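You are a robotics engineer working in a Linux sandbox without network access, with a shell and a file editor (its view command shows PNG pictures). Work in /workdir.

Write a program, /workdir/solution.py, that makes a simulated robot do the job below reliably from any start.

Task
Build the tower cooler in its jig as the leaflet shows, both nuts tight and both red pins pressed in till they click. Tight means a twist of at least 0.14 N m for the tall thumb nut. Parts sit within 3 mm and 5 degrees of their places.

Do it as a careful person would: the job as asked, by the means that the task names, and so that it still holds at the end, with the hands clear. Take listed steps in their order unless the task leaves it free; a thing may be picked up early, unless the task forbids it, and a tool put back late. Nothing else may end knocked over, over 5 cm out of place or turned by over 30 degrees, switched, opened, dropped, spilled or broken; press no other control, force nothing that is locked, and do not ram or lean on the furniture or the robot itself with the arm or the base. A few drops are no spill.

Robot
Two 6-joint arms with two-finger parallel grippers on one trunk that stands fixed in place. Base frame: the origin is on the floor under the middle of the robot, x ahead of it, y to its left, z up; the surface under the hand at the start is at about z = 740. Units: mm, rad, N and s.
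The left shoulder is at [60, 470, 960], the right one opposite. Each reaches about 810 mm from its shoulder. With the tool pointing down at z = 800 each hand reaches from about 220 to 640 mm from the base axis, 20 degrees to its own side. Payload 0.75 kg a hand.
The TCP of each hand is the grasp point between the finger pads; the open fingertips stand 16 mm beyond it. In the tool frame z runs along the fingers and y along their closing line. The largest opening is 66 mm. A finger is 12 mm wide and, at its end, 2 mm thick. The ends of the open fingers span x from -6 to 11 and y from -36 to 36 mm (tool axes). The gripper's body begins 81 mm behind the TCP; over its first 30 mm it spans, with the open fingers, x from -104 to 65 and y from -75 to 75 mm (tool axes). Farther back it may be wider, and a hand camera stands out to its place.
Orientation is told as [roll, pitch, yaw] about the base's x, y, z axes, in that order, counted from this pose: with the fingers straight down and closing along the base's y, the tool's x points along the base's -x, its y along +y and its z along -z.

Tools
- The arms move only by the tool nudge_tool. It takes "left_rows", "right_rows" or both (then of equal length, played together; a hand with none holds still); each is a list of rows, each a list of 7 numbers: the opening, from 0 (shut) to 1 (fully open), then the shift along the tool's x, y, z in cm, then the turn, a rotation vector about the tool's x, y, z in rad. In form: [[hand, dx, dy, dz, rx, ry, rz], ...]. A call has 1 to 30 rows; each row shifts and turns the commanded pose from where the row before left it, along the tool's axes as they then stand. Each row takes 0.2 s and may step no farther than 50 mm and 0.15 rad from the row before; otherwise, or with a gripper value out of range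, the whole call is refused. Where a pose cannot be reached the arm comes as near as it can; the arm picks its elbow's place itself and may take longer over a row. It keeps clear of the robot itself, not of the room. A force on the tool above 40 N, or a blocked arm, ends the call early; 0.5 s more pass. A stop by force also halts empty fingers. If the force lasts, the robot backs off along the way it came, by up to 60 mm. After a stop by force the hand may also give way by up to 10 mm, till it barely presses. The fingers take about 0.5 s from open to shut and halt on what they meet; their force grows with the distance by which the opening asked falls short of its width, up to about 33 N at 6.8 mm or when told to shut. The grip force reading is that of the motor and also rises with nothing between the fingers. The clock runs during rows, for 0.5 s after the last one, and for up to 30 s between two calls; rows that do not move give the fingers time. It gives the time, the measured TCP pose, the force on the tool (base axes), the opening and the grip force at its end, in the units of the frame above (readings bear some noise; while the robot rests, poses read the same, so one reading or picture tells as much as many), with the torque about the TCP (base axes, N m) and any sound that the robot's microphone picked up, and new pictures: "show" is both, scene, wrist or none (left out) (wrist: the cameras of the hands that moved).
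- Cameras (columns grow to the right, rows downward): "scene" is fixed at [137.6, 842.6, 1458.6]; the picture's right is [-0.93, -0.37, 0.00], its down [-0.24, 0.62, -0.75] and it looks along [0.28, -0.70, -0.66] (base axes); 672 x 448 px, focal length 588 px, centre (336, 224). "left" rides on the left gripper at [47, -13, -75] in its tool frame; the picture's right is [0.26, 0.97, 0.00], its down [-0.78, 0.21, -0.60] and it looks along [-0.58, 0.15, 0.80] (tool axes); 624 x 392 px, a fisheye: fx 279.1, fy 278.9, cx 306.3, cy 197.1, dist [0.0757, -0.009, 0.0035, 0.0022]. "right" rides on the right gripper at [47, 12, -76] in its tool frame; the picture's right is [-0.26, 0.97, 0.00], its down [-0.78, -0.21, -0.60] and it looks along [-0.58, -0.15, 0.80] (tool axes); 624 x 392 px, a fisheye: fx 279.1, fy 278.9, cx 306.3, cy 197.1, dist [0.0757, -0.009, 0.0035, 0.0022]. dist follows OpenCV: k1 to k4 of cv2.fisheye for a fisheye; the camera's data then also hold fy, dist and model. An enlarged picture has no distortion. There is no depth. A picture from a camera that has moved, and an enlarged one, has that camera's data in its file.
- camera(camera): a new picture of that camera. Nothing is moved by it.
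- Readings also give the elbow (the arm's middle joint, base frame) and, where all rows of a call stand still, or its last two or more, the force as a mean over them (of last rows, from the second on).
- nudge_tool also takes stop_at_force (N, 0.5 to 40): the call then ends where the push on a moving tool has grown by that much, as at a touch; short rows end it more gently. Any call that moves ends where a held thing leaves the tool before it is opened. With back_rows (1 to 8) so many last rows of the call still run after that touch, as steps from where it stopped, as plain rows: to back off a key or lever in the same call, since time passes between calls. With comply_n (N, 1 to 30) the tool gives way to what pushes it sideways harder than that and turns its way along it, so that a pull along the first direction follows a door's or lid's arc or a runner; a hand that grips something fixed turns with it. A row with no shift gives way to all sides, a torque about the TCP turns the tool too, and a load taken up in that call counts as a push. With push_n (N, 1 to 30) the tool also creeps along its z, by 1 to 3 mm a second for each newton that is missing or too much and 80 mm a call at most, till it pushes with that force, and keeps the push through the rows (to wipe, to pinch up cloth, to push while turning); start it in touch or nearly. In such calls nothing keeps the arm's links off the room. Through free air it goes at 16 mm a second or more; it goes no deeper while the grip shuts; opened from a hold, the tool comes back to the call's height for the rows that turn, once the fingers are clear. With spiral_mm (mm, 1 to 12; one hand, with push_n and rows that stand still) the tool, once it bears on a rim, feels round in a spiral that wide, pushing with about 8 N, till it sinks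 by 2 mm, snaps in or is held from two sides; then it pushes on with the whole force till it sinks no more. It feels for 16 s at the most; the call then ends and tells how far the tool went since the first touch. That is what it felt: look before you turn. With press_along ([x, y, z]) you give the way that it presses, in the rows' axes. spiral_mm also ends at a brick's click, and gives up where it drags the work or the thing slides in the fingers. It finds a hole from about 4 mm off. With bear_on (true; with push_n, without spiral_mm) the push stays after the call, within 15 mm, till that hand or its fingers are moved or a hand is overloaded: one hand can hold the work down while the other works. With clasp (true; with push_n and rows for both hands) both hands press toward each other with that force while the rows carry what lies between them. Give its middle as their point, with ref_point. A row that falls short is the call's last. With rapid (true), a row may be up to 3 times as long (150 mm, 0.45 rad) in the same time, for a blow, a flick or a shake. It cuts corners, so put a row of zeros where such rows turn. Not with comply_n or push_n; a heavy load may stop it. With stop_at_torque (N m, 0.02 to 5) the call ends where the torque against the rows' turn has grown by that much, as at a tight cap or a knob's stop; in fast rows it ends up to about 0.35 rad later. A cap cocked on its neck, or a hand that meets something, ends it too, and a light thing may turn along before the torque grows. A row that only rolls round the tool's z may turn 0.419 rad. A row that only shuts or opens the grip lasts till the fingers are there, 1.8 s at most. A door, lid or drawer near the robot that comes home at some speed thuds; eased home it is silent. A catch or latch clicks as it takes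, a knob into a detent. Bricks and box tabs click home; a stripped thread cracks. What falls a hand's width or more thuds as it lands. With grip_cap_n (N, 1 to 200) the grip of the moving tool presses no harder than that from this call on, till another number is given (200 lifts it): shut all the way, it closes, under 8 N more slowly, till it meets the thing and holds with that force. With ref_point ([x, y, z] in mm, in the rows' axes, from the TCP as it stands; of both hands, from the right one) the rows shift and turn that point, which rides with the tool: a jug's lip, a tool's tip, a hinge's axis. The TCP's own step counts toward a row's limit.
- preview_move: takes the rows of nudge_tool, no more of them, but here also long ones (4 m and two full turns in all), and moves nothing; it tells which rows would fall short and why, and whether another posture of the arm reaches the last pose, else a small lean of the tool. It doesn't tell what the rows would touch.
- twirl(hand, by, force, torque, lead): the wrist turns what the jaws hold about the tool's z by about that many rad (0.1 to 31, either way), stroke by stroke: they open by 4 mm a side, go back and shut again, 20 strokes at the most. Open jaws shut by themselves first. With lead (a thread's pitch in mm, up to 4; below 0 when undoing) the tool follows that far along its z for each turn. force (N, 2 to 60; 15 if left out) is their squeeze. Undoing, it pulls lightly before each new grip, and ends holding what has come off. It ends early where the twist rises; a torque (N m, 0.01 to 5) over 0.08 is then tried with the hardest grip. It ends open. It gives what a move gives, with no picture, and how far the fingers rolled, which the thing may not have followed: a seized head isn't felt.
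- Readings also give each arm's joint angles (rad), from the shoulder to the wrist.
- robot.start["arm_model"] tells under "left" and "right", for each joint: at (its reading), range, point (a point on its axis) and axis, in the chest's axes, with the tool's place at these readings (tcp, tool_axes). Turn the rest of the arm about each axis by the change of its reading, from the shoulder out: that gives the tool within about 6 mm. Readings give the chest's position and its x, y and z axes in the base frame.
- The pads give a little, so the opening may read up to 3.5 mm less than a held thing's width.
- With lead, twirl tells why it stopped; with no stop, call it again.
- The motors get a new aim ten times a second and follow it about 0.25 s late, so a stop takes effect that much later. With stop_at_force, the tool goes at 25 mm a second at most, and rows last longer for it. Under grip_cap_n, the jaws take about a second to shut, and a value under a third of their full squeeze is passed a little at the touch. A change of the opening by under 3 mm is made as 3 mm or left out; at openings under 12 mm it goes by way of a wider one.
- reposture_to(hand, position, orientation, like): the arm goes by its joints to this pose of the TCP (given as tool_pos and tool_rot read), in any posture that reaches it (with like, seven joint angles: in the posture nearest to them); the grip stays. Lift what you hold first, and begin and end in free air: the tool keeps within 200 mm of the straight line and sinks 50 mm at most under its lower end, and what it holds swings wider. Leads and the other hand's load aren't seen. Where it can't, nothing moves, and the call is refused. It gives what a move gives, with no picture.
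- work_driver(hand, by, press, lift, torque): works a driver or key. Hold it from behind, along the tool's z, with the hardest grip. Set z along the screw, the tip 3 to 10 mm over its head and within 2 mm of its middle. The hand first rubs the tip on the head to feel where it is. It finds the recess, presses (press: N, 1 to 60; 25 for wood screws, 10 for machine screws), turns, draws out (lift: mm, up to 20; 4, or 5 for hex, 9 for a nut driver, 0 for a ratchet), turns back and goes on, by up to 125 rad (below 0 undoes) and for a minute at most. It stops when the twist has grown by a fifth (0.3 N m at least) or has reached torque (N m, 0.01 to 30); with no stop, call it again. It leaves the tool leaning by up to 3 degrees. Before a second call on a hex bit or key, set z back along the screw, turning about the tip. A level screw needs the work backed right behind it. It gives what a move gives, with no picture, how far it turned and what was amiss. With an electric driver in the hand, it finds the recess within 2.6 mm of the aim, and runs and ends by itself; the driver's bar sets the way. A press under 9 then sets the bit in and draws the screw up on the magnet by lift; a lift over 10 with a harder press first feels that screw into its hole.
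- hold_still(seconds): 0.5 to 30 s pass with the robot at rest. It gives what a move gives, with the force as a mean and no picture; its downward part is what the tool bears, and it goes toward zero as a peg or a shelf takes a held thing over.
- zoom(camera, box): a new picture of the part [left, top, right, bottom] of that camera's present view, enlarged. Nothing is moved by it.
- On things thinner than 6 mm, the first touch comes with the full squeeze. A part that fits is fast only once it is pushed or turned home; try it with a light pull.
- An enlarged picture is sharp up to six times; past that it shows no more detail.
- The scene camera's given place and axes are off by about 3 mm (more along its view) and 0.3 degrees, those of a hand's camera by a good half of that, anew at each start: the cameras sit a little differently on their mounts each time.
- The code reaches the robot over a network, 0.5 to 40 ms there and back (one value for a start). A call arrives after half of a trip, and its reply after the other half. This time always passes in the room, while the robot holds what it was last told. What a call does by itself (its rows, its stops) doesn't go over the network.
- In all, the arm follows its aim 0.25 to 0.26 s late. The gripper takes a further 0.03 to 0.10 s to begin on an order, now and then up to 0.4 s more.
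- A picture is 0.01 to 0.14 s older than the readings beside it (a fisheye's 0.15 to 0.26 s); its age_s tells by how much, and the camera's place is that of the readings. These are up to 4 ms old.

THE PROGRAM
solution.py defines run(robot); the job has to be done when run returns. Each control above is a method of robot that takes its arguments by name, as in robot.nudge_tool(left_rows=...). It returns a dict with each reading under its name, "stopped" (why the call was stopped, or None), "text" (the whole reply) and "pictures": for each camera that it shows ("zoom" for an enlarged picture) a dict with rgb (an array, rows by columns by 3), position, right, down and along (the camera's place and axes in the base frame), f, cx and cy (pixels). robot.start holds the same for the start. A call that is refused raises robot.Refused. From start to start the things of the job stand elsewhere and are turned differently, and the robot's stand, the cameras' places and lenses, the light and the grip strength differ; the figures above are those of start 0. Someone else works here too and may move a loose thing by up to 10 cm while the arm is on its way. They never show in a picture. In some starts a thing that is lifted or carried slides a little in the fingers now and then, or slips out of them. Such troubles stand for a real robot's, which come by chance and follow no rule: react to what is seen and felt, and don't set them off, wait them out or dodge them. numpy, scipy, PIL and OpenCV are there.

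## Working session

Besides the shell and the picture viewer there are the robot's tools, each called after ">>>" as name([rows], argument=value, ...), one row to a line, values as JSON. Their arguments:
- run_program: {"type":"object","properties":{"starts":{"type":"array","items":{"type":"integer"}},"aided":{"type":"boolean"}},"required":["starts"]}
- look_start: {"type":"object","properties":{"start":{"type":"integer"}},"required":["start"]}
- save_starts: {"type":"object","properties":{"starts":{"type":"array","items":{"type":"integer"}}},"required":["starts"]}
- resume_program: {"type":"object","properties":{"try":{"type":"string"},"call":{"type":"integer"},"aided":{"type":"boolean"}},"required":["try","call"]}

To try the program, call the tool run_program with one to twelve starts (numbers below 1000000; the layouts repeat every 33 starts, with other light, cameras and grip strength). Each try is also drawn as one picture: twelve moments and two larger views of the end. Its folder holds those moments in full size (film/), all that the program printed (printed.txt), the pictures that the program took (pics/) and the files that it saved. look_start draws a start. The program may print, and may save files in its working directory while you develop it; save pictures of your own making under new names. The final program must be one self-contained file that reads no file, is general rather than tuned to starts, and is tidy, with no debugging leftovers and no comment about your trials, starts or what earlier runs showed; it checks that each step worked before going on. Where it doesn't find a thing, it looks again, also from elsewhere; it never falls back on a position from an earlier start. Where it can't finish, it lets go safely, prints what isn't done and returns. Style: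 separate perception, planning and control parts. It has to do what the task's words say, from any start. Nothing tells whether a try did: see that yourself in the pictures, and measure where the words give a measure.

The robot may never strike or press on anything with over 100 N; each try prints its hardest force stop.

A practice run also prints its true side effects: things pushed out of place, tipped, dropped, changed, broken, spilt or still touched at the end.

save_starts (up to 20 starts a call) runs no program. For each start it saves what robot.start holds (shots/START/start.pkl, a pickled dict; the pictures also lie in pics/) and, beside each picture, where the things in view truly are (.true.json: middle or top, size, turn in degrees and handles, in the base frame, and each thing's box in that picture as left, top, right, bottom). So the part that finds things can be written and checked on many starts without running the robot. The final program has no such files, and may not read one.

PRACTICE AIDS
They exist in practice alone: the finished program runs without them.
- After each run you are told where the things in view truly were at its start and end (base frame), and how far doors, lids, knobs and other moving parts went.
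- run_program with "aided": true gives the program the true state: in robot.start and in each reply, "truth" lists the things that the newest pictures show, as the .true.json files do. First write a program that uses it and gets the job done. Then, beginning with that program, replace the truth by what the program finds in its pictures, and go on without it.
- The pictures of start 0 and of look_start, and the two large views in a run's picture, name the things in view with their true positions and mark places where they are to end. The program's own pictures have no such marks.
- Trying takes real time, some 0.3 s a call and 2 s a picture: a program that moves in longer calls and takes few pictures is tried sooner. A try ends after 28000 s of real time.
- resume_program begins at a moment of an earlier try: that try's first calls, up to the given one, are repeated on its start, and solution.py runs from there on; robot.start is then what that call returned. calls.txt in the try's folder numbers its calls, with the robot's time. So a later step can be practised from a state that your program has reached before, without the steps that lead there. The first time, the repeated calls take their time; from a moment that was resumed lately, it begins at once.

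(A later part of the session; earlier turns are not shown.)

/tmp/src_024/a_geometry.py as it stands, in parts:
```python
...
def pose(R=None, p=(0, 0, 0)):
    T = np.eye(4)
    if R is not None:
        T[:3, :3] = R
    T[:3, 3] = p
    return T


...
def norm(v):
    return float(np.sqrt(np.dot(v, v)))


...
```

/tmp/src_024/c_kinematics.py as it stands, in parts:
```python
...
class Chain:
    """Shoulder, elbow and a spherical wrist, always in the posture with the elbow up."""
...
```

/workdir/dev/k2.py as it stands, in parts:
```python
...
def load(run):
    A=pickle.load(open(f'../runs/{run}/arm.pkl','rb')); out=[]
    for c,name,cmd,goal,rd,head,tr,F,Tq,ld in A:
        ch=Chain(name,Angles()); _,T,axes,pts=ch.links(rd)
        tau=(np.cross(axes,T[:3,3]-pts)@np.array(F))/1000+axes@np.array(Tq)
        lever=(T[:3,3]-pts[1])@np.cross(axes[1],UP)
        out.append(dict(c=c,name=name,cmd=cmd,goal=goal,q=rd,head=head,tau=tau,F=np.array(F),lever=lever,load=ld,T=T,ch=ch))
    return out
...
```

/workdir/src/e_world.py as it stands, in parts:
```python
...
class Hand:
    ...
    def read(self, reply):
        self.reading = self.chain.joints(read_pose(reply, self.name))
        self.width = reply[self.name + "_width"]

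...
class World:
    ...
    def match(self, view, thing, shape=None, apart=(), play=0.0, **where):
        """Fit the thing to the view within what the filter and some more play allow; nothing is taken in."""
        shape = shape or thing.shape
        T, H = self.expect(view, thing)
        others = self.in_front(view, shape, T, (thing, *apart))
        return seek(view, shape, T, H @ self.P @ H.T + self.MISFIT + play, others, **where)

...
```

View /workdir/v/m.png

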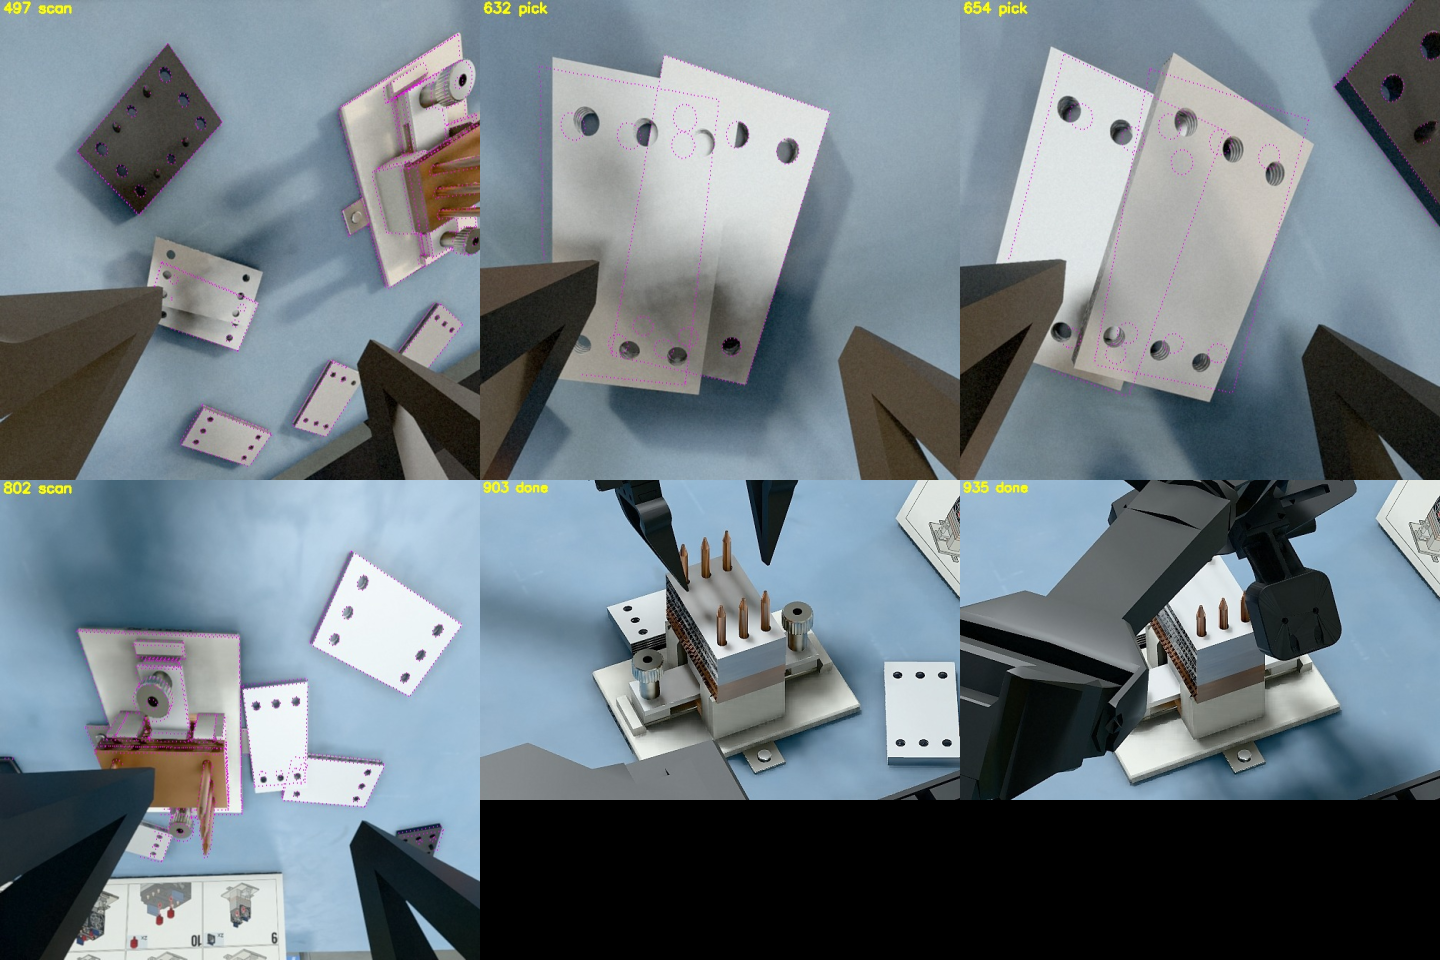

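```bash
cd /workdir; cat > dev/slips.py <<'EOF'
exec(open('/workdir/dev/lib.py').read())
import re
class O: value=np.zeros(6)
for run in sorted(glob.glob('/workdir/runs/02*_start*')):
    if not os.path.exists(run+'/log.txt') or not os.path.exists(run+'/arm.pkl'): continue
    L=open(run+'/log.txt').read().splitlines(); A=pickle.load(open(run+'/arm.pkl','rb'))
    for i,l in enumerate(L):
        m=re.match(r"\[(\d+) (\d+)\] TROUBLE Mishap\('the (.*) slipped out of the (\w+)",l)
        if not m: continue
        call=int(m[1]); g=[re.match(r'\[(\d+) (\d+)\] gripped',x) for x in L[:i]]; g=[x for x in g if x]
        if not g: continue
        g=g[-1]; ch=Chain(m[4],O)
        a=[r for r in A if r[0]<=int(g[1]) and r[1]==m[4]][-1]; b=[r for r in A if r[0]<=call and r[1]==m[4]][-1]
        P,Q=ch.pose(a[4])[:3,3],ch.pose(b[4])[:3,3]
        print(run[-12:],m[3],'calls after grip',call-int(g[1]),'dt',int(m[2])-int(g[2]),'rise',round(Q[2]-P[2]),'moved',round(norm((Q-P)[:2])),'thud' if 'thud' in ''.join(L[i-3:i+2]) else '')
EOF
python3 dev/slips.py; ls runs | wc -l; grep -c "widely" runs/026*/log.txt | tr '\n' ' '
```

```text
s/022_start0 copper pack calls after grip 5 dt 6 rise 149 moved 185 
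s/024_start0 cover calls after grip 3 dt 3 rise 150 moved 7 
s/024_start0 cover calls after grip 3 dt 7 rise 147 moved 165 
s/024_start0 cover calls after grip 3 dt 4 rise 143 moved 6 
/024_start16 aluminium pack calls after grip 16 dt 16 rise 103 moved 418 
/024_start16 cover calls after grip 3 dt 4 rise 142 moved 16 
s/025_start7 bridge calls after grip 3 dt 4 rise 153 moved 9 
/026_start11 base calls after grip 3 dt 3 rise 28 moved 2 
/026_start11 copper pack calls after grip 2 dt 2 rise 21 moved 2 
/026_start13 aluminium pack calls after grip 3 dt 7 rise 154 moved 333 
/026_start16 thumb nut calls after grip 3 dt 3 rise 153 moved 10 
s/026_start7 aluminium pack calls after grip 3 dt 6 rise 121 moved 247 thud
s/026_start8 bridge calls after grip 3 dt 3 rise 152 moved 14 
78
runs/026_start10/log.txt:7 runs/026_start11/log.txt:2 runs/026_start13/log.txt:1 runs/026_start16/log.txt:1 runs/026_start18/log.txt:4 runs/026_start3/log.txt:0 runs/026_start5/log.txt:1 runs/026_start6/log.txt:4 runs/026_start7/log.txt:1 runs/026_start8/log.txt:1 
```

```bash
cd /workdir; wc -l src/*.py; ls; ls dev; ls runs | tail -15
```

```text
   233 src/a_geometry.py
   243 src/b_parts.py
    76 src/c_kinematics.py
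   165 src/d_edges.py
   230 src/e_world.py
   341 src/e_x_find.py
   101 src/e_y_tower.py
   395 src/f_plan.py
   201 src/g_arm.py
   158 src/h_scout.py
   268 src/i_handle.py
    95 src/j_fasten.py
   139 src/k_job.py
  2645 total
dev
pics
resume.txt
runs
shots
solution.py
src
start0
v
build.py
ed.py
fit_al.pkl
fit_base.pkl
fit_block.pkl
fit_bridge.pkl
fit_cover.pkl
fit_cu.pkl
fit_fan.pkl
fit_jig.pkl
fit_nut.pkl
fit_rack.pkl
fitpin.py
ins.py
ins2.py
k1.py
k2.py
k3.py
k4.py
k5.py
kin0.py
kinfit.py
lg
lib.py
m2.py
meas.py
mont.py
names.py
old_i_job.txt
ortho.py
ovm.py
p1.py
p2.py
p3.py
p4.py
p5.py
r8.py
shapefit.py
shapes0.py
slips.py
stitch.py
t1.py
t10.py
t11.py
t12.py
t13.py
t14.py
t15.py
t2.py
t3.py
t4.py
t5.py
t6.py
t7.py
t8.py
t9.py
vw.py
wr
x_body.py
x_dbg.py
x_fric.py
x_id.py
x_nut.py
x_nut2.py
x_pin.py
x_run1.py
x_survey.py
x_tq.py
025_start3
025_start5
025_start6
025_start7
025_start8
026_start10
026_start11
026_start13
026_start16
026_start18
026_start3
026_start5
026_start6
026_start7
026_start8
```

```bash
cd /workdir; cat src/a_geometry.py src/b_parts.py
```

```text
import itertools

import cv2
import numpy as np
from scipy.optimize import linear_sum_assignment
from scipy.spatial import ConvexHull
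from scipy.spatial.transform import Rotation

cv2.setNumThreads(1)

# =====================================================================================
# Geometry (mm, rad; a pose is a 4 x 4 matrix)
# =====================================================================================

TABLE = 740.0
UP = np.array([0.0, 0.0, 1.0])
rad = np.radians


def rot_x(a):
    c, s = np.cos(a), np.sin(a)
    return np.array([[1.0, 0, 0], [0, c, -s], [0, s, c]])


def rot_y(a):
    c, s = np.cos(a), np.sin(a)
    return np.array([[c, 0, s], [0, 1.0, 0], [-s, 0, c]])


def rot_z(a):
    c, s = np.cos(a), np.sin(a)
    return np.array([[c, -s, 0], [s, c, 0], [0, 0, 1.0]])


def rot_vec(v):
    return cv2.Rodrigues(np.asarray(v, float))[0]


def vec_of(R):
    return Rotation.from_matrix(R).as_rotvec()


def pose(R=None, p=(0, 0, 0)):
    T = np.eye(4)
    if R is not None:
        T[:3, :3] = R
    T[:3, 3] = p
    return T


def shift(x=0.0, y=0.0, z=0.0):
    return pose(None, (x, y, z))


def inv(T):
    return pose(T[:3, :3].T, -T[:3, :3].T @ T[:3, 3])


def carry(T, points):
    return np.asarray(points) @ T[:3, :3].T + T[:3, 3]


def step(v):
    """The pose of a small step: a shift and a rotation vector."""
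    return pose(rot_vec(v[3:]), v[:3])


def gap(A, B):
    """The step, in A's axes, that leads from A to B."""
    D = inv(A) @ B
    return np.r_[D[:3, 3], vec_of(D[:3, :3])]


def turn_about(point, turn_deg):
    """The pose of a turn about a point, by a rotation vector in degrees."""
    return shift(*point) @ pose(rot_vec(rad(turn_deg))) @ inv(shift(*point))


def skew(v):
    return np.array([[0, -v[2], v[1]], [v[2], 0, -v[0]], [-v[1], v[0], 0]])


def adjoint(T):
    """Turns a step told in T's own axes into one told in the axes that T is given in."""
    R = T[:3, :3]
    return np.block([[R, skew(T[:3, 3]) @ R], [np.zeros((3, 3)), R]])


def norm(v):
    return float(np.sqrt(np.dot(v, v)))


def unit(v):
    return np.asarray(v, float) / (np.linalg.norm(v, axis=-1, keepdims=True) + 1e-12)


def across(axis):
    """Two unit vectors at right angles to the axis and to each other."""
    u = unit(np.cross(axis, (1.0, 0, 0) if abs(axis[0]) < 0.9 else (0, 1.0, 0)))
    return u, np.cross(axis, u)


def spread(shift_mm, turn_deg):
    """The covariance of a step with these standard deviations."""
    return np.diag(np.r_[np.ones(3) * shift_mm, rad(np.ones(3) * turn_deg)] ** 2)


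def patch(a, b, c, pitch):
    """Points on a triangle, no farther apart than the pitch."""
    a, b, c = min(((a, b, c), (b, c, a), (c, a, b)), key=lambda t: norm(t[2] - t[1]))
    along, over = (np.linspace(0, 1, int(length / pitch) + 2) for length in (max(norm(b - a), norm(c - a)), norm(c - b)))
    return (a + along[:, None, None] * (b - a + over[:, None] * (c - b))).reshape(-1, 3)


class Shape:
    """A rigid body: convex solids that hide and block, and the outlines that a camera sees."""

    FACES = 14

    def __init__(self):
        self.hulls, self.lines, self.rods = [], [], []

    def hull(self, points):
        self.hulls.append(np.asarray(points, float))
        return self

    def line(self, *points):
        self.lines += [(a, b) for a, b in zip(points, points[1:])]
        return self

    def prism(self, outline, axis, lo, hi, open_below=False, drawn=True):
        """A convex outline pushed along an axis; open_below leaves out its lowest edges."""
        a, b = (np.insert(np.array(outline, float), axis, v, axis=1) for v in (lo, hi))
        floor = min(a[:, 2].min(), b[:, 2].min())
        for p, q in zip(np.r_[a, b, a], np.r_[np.roll(a, 1, 0), np.roll(b, 1, 0), b]):
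            if drawn and not (open_below and max(p[2], q[2]) < floor + 1e-6):
                self.line(p, q)
        return self.hull(np.r_[a, b])

    def box(self, x, y, z, **how):
        """Each extent is a pair of limits, or a half width about the middle."""
        x, y, z = ((-v, v) if np.isscalar(v) else v for v in (x, y, z))
        return self.prism([(x[0], y[0]), (x[1], y[0]), (x[1], y[1]), (x[0], y[1])], 2, *z, **how)

    def ring(self, centre, radius, axis=(0, 0, 1.0), sides=16):
        u, v = across(unit(axis))
        a = np.linspace(0, 2 * np.pi, sides + 1)[:, None]
        radius = radius / np.cos(np.pi / sides)
        return self.line(*(np.array(centre) + radius * (np.cos(a) * u + np.sin(a) * v)))

    def rod(self, a, b, radius, end_radius=None):
        """A cylinder or cone, whose outline depends on the view."""
        a, b = np.array(a, float), np.array(b, float)
        end_radius = radius if end_radius is None else end_radius
        self.rods.append(np.r_[a, b, radius, end_radius])
        u, v = across(unit(b - a))
        t = np.linspace(0, 2 * np.pi, 12, endpoint=False)[:, None]
        ring = np.cos(t) * u + np.sin(t) * v
        return self.hull(np.r_[a + radius * ring, b + end_radius * ring])

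    def add(self, other, T):
        """Take over another shape's solids and outlines, placed at T."""
        self.hulls += [carry(T, h) for h in other.hulls]
        self.lines += [(carry(T, a), carry(T, b)) for a, b in other.lines]
        self.rods += [np.r_[carry(T, r[:3]), carry(T, r[3:6]), r[6:]] for r in other.rods]
        return self

    def done(self, pitch=3.5):
        """Work out the face planes, the bounds and a cloud of points on the surface."""
        self.segments = np.array(self.lines, float).reshape(-1, 2, 3)
        self.planes = np.tile([0, 0, 0, -1e4], (len(self.hulls), self.FACES, 1)).astype(float)
        cloud = []
        for planes, corners in zip(self.planes, self.hulls):
            hull = ConvexHull(corners)
            faces = hull.equations[np.unique(hull.equations.round(2) + 0.0, axis=0, return_index=True)[1]]
            planes[:len(faces)] = faces[:self.FACES]
            cloud += [patch(*triangle, 0.8 * pitch) for triangle in corners[hull.simplices]]
        cloud = np.concatenate(self.hulls + cloud)
        self.cloud = cloud[np.unique((cloud / pitch).round() @ (1, 1e3, 1e6), return_index=True)[1]]
        self.corners = np.concatenate(self.hulls)
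        self.lows = np.array([h.min(0) for h in self.hulls])
        self.highs = np.array([h.max(0) for h in self.hulls])
        self.middle = (self.lows.min(0) + self.highs.max(0)) / 2
        self.radius = float(np.linalg.norm(self.corners - self.middle, axis=1).max())
        return self

    def outline(self, eye):
        """All straight pieces of edges and of the rods' contours, seen from the eye."""
        if not self.rods:
            return self.segments
        rods = np.array(self.rods)
        a, b = rods[:, :3], rods[:, 3:6]
        axis = unit(b - a)
        to_eye = eye - a - axis * ((eye - a) * axis).sum(1, keepdims=True)
        away = np.linalg.norm(to_eye, axis=1, keepdims=True) + 1e-9
        taper = (rods[:, 7:] - rods[:, 6:7]) / np.linalg.norm(b - a, axis=1, keepdims=True)
        c = np.clip((rods[:, 6:7] + taper * ((eye - a) * axis).sum(1, keepdims=True)) / away, -1, 1)
        sides = [(c * to_eye + s * np.sqrt(1 - c * c) * np.cross(axis, to_eye)) / away for s in (1, -1)]
        pieces = [np.stack([a + rods[:, 6:7] * n, b + rods[:, 7:] * n], 1) for n in sides]
        return np.concatenate([self.segments, *pieces])

    def hides(self, eye, points, margin=-0.2):
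        """Which of the points the solids, grown by the margin, hide from the eye."""
        hidden = np.zeros(len(points), bool)
        rays = points - eye
        rays[np.abs(rays) < 1e-6] = 1e-6
        t0 = (self.lows[:, None] - margin - eye) / rays
        t1 = (self.highs[:, None] + margin - eye) / rays
        enter, leave = np.minimum(t0, t1).max(2), np.maximum(t0, t1).min(2)
        solid, ray = np.nonzero((enter < leave) & (enter < 1) & (leave > 0))
        if len(ray):
            planes = self.planes[solid]
            height = planes[..., :3] @ eye + planes[..., 3] - margin
            slope = np.einsum("ijk,ik->ij", planes[..., :3], rays[ray])
            slope[np.abs(slope) < 1e-9] = 1e-9
            t = -height / slope
            enter = np.where(slope < 0, t, 0).max(1)
            leave = np.where(slope > 0, t, 1).min(1)
            hidden[ray[np.maximum(enter, 0) < np.minimum(leave, 1)]] = True
        return hidden

    def distance(self, points, limit):
        """About the least distance of the points from the solids, up to the limit."""
        points = points[((points > self.lows.min(0) - limit) & (points < self.highs.max(0) + limit)).all(1)]
        near = ((points > self.lows[:, None] - limit) & (points < self.highs[:, None] + limit)).all(2)
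        solid, point = np.nonzero(near)
        if not len(point):
            return limit
        planes = self.planes[solid]
        heights = np.einsum("ijk,ik->ij", planes[..., :3], points[point]) + planes[..., 3]
        boxed = np.maximum(self.lows[solid] - points[point], points[point] - self.highs[solid])
        outside = np.where(boxed.max(1) > 0, np.linalg.norm(np.maximum(boxed, 0), axis=1), -np.inf)
        return min(limit, float(np.maximum(heights.max(1), outside).min()))


# =====================================================================================
# The things of the job: their shapes, where they can be gripped and where they belong
# =====================================================================================

def twice(half):
    return Shape().add(half, pose()).add(half, pose(rot_z(np.pi)))


def comb(shape, slots, half_slot, half_length, y, z, bevel=(0.0, 0.0)):
    """Teeth along x, with slots between them whose mouths are bevelled."""
    sides = [-half_length, *(x + s * half_slot for x in slots for s in (-1, 1)), half_length]
    for a, b in zip(sides[::2], sides[1::2]):
        left = [(a + bevel[0], z[1]), (a, z[1] - bevel[1])] if a > -half_length and bevel[0] else [(a, z[1])]
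        right = [(b, z[1] - bevel[1]), (b - bevel[0], z[1])] if b < half_length and bevel[0] else [(b, z[1])]
        shape.prism([(a, z[0]), (b, z[0]), *right, *left], 1, *y)
    return shape


PIPE_PLACES = (-16.0, 0.0, 16.0)
RACK_PLACES = (-37.0, 0.0, 37.0)
LEG, STUD, PEG, PIPE_LENGTH = 32.0, 56.0, 17.0, 109.0
PACK_HEIGHT, JIG_FLOOR, JIG_TOP = 8.65, 6.3, 46.7


def jig_shape():
    half = Shape().prism([(66.2, JIG_FLOOR), (76.1, JIG_FLOOR), (76.1, 15.5), (69, 15.5), (66.2, 8)], 1, -16, 16)
    half.prism([(35.5, JIG_FLOOR), (42.1, JIG_FLOOR), (42.1, JIG_TOP), (37.1, JIG_TOP), (35.5, 42.3)], 0, -27, 27)
    comb(half, PIPE_PLACES, 3.25, 27, (20.5, 35.5), (JIG_FLOOR, JIG_TOP), (1.7, 2.9))
    return twice(half.box(11.6, (55, 76.7), (0, 2), open_below=True)).box(80, 55.1, (1.2, JIG_FLOOR - 0.1))


def rack_shape():
    half = comb(Shape().box(46.8, (35.6, 42), (4, 35.7)), RACK_PLACES, 4.0, 46.8, (20.5, 35.6), (4, 35.7))
    return twice(half.box(11.6, (45, 66.7), (0, 1.3), open_below=True)).box(49.8, 45, (0, 4))


def block_shape():
    half = Shape().box(11.6, (38.8, 60.5), (0, 1.3), open_below=True).ring((0, 21.4, 15.5), 3.0)
    return twice(half).box(12.5, 38.8, (0, 15.5))


def leaflet_shape():
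    """The origin is the middle of the board's foot; it leans back along x."""
    board = Shape().box((0, 3), 215, (0, 380))
    return Shape().add(board, pose(rot_y(rad(28.5)))).box((0, 200), 215, (0, 3), drawn=False)


def base_shape():
    half = Shape().box((25.3, 66), 11.6, (0, 3.5)).rod((STUD, 0, 3.5), (STUD, 0, 30), 2.75).ring((STUD, 0, 31), 2.1)
    for y in (20, -20):
        half.line((0, y, 0), (25.3, y, 0), (25.3, y, 9.2))
    block = twice(half).box(25.3, 20, (0, 9.2), drawn=False)
    return comb(block, PIPE_PLACES, 3.1, 25.3, (-20, 20), (9.2, 14.2), (1.0, 2.8))


def pipe_shape():
    bend = [(0, LEG - 11.2 * (1 - np.sin(a)), 14.2 - 11.2 * np.cos(a)) for a in np.linspace(0, np.pi / 2, 4)]
    half, path = Shape(), [(0, 0, 3), *bend, (0, LEG, 101.2)]
    for a, b in zip(path, path[1:]):
        half.rod(a, b, 2.85)
    return twice(half.rod(path[-1], (0, LEG, PIPE_LENGTH), 2.85, 0.8))


def bridge_shape():
    half = Shape().box((46, 66), 11.9, (0, 10.6)).ring((STUD, 0, 15.5), 3.55)
    return twice(half).box(66, 14.8, (10.6, 15.5)).box(20.9, 14, (15.5, 35.7))


def nut_shape():
    shape = Shape().rod((0, 0, 0), (0, 0, 20), 7).rod((0, 0, 20.5), (0, 0, 32.6), 11)
    for z, radius in ((0, 7), (0, 3.2), (20.5, 11), (32.6, 11), (33, 3.2)):
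        shape.ring((0, 0, z), radius)
    return shape


def plate_shape(height, hole):
    shape = Shape().box(25, 45, (0, height))
    for x, y in itertools.product(PIPE_PLACES, (-LEG, LEG)):
        shape.ring((x, y, height), hole)
    return shape


def cover_shape():
    half = Shape().ring((PEG, 0, 8), 2.85)
    for y in (-15, 15):
        half.rod((PEG, y, 8), (PEG, y, 13), 2.45).rod((PEG, y, 13), (PEG, y, 16), 2.45, 1.0)
    return plate_shape(8.0, 3.55).add(twice(half), pose())


def fan_shape():
    """The lip points along -x."""
    shape = Shape().box(7.4, 30, (0, 60.3)).box((-25.9, 7.4), 22.3, (60.6, 63.7)).box((0.5, 7.4), 14, (63.7, 81.5))
    for y in (-15.1, 0, 15.1):
        shape.ring((-16.5, y, 63.7), 2.9)
    return shape.ring((-7.4, 0, 30), 28.2, (1, 0, 0), 32).ring((7.4, 0, 30), 28.2, (1, 0, 0), 32)


def pin_shape():
    shape = Shape().rod((0, 0, 0), (0, 0, 2.7), 0.9, 2.35).rod((0, 0, 2.7), (0, 0, 9.5), 2.35)
    shape.rod((0, 0, 9.5), (0, 0, 20.7), 7.05).rod((0, 0, 20.7), (0, 0, 22.7), 7.05, 5.55)
    return shape.ring((0, 0, 9.5), 7.05).ring((0, 0, 22.7), 5.55)


FINGER_TIP, FULL_OPENING, POKING_OPENING = 16.0, 66.0, 4.0
CAMERA_PLACES = ((47.0, 12.5, -75.5), (47.0, -12.5, -75.5))


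def finger_shape():
    """The finger on the tool's +y side, shut: solids between cross sections (z, x limits, y limits)."""
    sections = [(FINGER_TIP, (-5.3, 5.3), (0, 2)), (-30, (-20, 17.5), (3.3, 22.3)), (-45, (-25, 28), (4.5, 24.7)),
                (-58, (-26, 25), (5.5, 25.3)), (-58.1, (-20, 20), (6, 25.3)), (-72, (-20, 20), (6.5, 25.3))]
    corners = [[(x, y, z) for x in xs for y in ys] for z, xs, ys in sections]
    return Shape().hull(corners[0] + corners[1]).hull(sum(corners[1:4], [])).hull(corners[4] + corners[5])


def palm_shape():
    """The rest of the gripper: rail, camera, bracket and wrist."""
    shape = Shape().box(20, 75, (-96, -73)).box((-27, 33), 75, (-102, -96)).box((20, 42), 18, (-92, -80))
    shape.box((41, 66), 24, (-93, -70)).box((-106, 0), 24, (-150, -98))
    return shape.rod((0, 0, -100), (0, 0, -135), 30).rod((0, 0, -135), (0, 0, -235), 42)


FINGERS = [finger_shape().done(), Shape().add(finger_shape(), np.diag([1.0, -1, 1, 1])).done()]
PALM = palm_shape().done()
FOREARM = Shape().rod((0, 0, 0), (0, 0, 300), 40).done()


def fingers_at(opening):
    return [(finger, shift(y=side * opening / 2)) for finger, side in zip(FINGERS, (1, -1))]


class Grip:
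    """The tool's pose in a part's axes, the width between the pads, and how little it is liked."""

    def __init__(self, T, width, cost):
        self.T, self.width, self.cost = T, width, cost


def grips(spot, closing, width, leans, bite=0.0, cost=0.0, down=(0, 0, -1.0)):
    """Grips that lean by these degrees about the closing line.

    The fingertips end `bite` beyond the spot; without one, their lower corners are level with it."""
    found, closing, down = [], np.array(closing, float), np.array(down, float)
    for lean in rad(np.array(leans, float)):
        z = rot_vec(closing * lean) @ down
        tip = spot + (bite * z if bite else -5.5 * abs(np.sin(lean)) * down)
        for y in (closing, -closing):
            found.append(Grip(pose(np.c_[np.cross(y, z), y, z], tip - FINGER_TIP * z), width, cost))
    return found


class Kind:
    """`turns` counts the turns about z that leave the shape as it was; `rests` are its poses on a table, the usual one first."""

    def __init__(self, name, shape, count=1, turns=2, rests=(pose(),), holds=(), pitch=3.5):
        self.name, self.shape, self.count = name, shape.done(pitch), count
        self.rests = [shift(z=-carry(rest, self.shape.corners)[:, 2].min()) @ rest for rest in rests]
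        self.twins = np.array([pose(rot_z(2 * np.pi * k / turns)) for k in range(turns)])
        self.round = turns > 2
        self.foot = self.shape.cloud[self.shape.cloud[:, 2] < 12][::3]
        self.grips = [Grip(grip.T, grip.width, grip.cost + self.blindness(grip)) for grip in holds]

    def blindness(self, grip):
        """How badly the hand's camera sees the held part: its foot hidden by the fingers, or a round one end on."""
        hidden = [np.any([finger.hides(carry(inv(U), eye), carry(inv(grip.T @ U), self.foot), 1.0)
                          for finger, U in fingers_at(grip.width)], axis=0) for eye in CAMERA_PLACES]
        aside = np.arccos(abs(unit(carry(grip.T, CAMERA_PLACES[0]) - self.shape.middle)[2]))
        return 8 * np.mean(hidden) ** 2 + 12 * self.round * np.exp(-(aside / rad(32)) ** 2)

    def __repr__(self):
        return self.name


UPRIGHT, LYING, ON_SIDE, OVERTURNED = pose(), pose(rot_y(rad(90))), pose(rot_x(rad(90))), pose(rot_x(np.pi))
X_LINE, Y_LINE, Z_LINE = np.eye(3)
LEANS = (0, -7, 7, -14, 14, -21, 21, -28, 28, -35, 35, -42, 42)
PLATE_GRIPS = [g for y in (0, -12, 12) for g in grips((0, y, 1.2), X_LINE, 50, LEANS, cost=abs(y) / 8)]

NUT_HEAD, FAN_HOLE = 22.0, shift(-16.5, 0, 60.6)

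JIG = Kind("jig", jig_shape())
RACK = Kind("pipe rack", rack_shape())
BLOCK = Kind("pin block", block_shape())
LEAFLET = Kind("leaflet", leaflet_shape(), turns=1, pitch=12)
BASE = Kind("base", base_shape(), rests=(UPRIGHT, ON_SIDE), holds=[
    *(g for y in (0, -6, 6, -11, 11) for g in grips((0, y, 5.5), X_LINE, 50.6, LEANS, cost=abs(y) / 8)),
    *grips((0, 0, 2), Y_LINE, 40, LEANS, cost=1)])
PIPE = Kind("heat pipe", pipe_shape(), 3, rests=(LYING,), holds=(
    grips((0, LEG, 86), Y_LINE, 6, (*LEANS, -49, 49), bite=6)
    + [g for z in (85, 70) for g in grips((0, LEG, z), Y_LINE, 6, (-60, -52, -45, 45, 52, 60), 0.3, 4.0)]))
BRIDGE = Kind("bridge", bridge_shape(), rests=(UPRIGHT, ON_SIDE, OVERTURNED), holds=[
    *(g for z in (22, 27) for g in grips((0, 0, z), X_LINE, 42, LEANS, cost=(z - 22) / 8)),
    *grips((0, 0, 26), X_LINE, 42, (-135, -120, -90, 90, 120, 135), 6, 2), *grips((0, 0, 22), Y_LINE, 28, LEANS, cost=1)])
NUT = Kind("thumb nut", nut_shape(), 2, 24, (LYING, UPRIGHT, OVERTURNED), holds=(
    grips((0, 0, 26.5), Y_LINE, NUT_HEAD, range(0, 136, 5), bite=5) + grips((0, 0, 30), Y_LINE, NUT_HEAD, range(10, 35, 3), 3.5, 1.0)
    + grips((0, 0, 16.5), Z_LINE, 33, [0], 4, 1.0, X_LINE) + grips((0, 0, 9), Y_LINE, 14, (75, 90, 105), 4, 3.0)))
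COPPER_PACK = Kind("copper pack", plate_shape(8.4, 3.35), 2, holds=PLATE_GRIPS)
ALUMINIUM_PACK = Kind("aluminium pack", plate_shape(8.4, 3.35), 5, holds=PLATE_GRIPS)
COVER = Kind("cover", cover_shape(), holds=PLATE_GRIPS)
FAN = Kind("fan", fan_shape(), 2, 1, (UPRIGHT, LYING, pose(rot_y(rad(-73))), ON_SIDE, inv(ON_SIDE)), (
    grips((4, 0, 66.5), X_LINE, 7, LEANS) + grips((4, 0, 68.5), Y_LINE, 28, LEANS, cost=1)
    + grips((4, 0, 73), Y_LINE, 28, (-60, -50, 50, 60), 0.3, 3)))
PIN = Kind("red pin", pin_shape(), 2, 24, (LYING, OVERTURNED), grips((0, 0, 16), Y_LINE, 14, range(0, 136, 5), bite=2.5), 2.5)
FIXTURES = (JIG, RACK, BLOCK, LEAFLET)
PLATES = (COPPER_PACK, ALUMINIUM_PACK, COVER)
PARTS = (BASE, PIPE, BRIDGE, NUT, *PLATES, FAN, PIN)


class Seat:
    """Where a part is brought to in the jig (T), and where it ends (home).

    It first meets its `guide` `entry` above T, and may be let go `short` above T, to slide down. A nut
    or pin then has `travel` to go. A fan comes from `aside`, with its foot tilted away from the fins."""

    def __init__(self, kind, guide, x, z, entry, short=0.0, travel=0.0, yaw=0.0, aside=0.0):
        self.kind, self.guide, self.entry, self.short, self.travel, self.aside = kind, guide, entry, short, travel, aside
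        self.home = pose(rot_z(yaw), (x, 0, z))
        self.T = shift(z=travel) @ self.home
        if kind is FAN:
            self.T = self.home @ FAN_HOLE @ pose(rot_y(rad(-3))) @ inv(FAN_HOLE)
        self.mouth = (self.T @ FAN_HOLE if kind is FAN else self.T)[:3, 3] + entry * UP

    def covers(self, other):
        """Whether this part locks the other one, which till then only stands or hangs in its place."""
        same_side = self.home[0, 3] * other.home[0, 3] > 0
        return self.kind is BRIDGE and other.kind is PIPE or self.kind is PIN and other.kind is FAN and same_side


def leaflet_steps():
    """The seats in the leaflet's order."""
    base, pipes, bridge, packs = 7.4, 16.6, 12.0, 47.5
    tips, cover = pipes + PIPE_LENGTH, packs + 7 * PACK_HEIGHT
    plates = [COPPER_PACK] * 2 + [ALUMINIUM_PACK] * 5 + [COVER]
    return [Seat(BASE, None, 0, base, JIG_TOP - base, 6),
            *(Seat(PIPE, None, x, pipes, JIG_TOP - pipes, 6) for x in PIPE_PLACES[::-1]),
            Seat(BRIDGE, BASE, 0, bridge, 26.5, 14),
            *(Seat(NUT, BASE, x, bridge + 15, 5.5, travel=6.3) for x in (-STUD, STUD)),
            *(Seat(kind, PIPE, 0, z, tips - z, min(20, cover - z)) for kind, z in zip(plates, packs + PACK_HEIGHT * np.arange(8))),
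            *(Seat(FAN, COVER, side * (PEG - FAN_HOLE[0, 3]), cover + 8 - FAN_HOLE[2, 3], 8, yaw=yaw, aside=side * 5)
              for side, yaw in ((1, 0), (-1, np.pi))),
            *(Seat(PIN, COVER, side * PEG, cover + 1.6, 6.5, travel=3) for side in (1, -1))]
```

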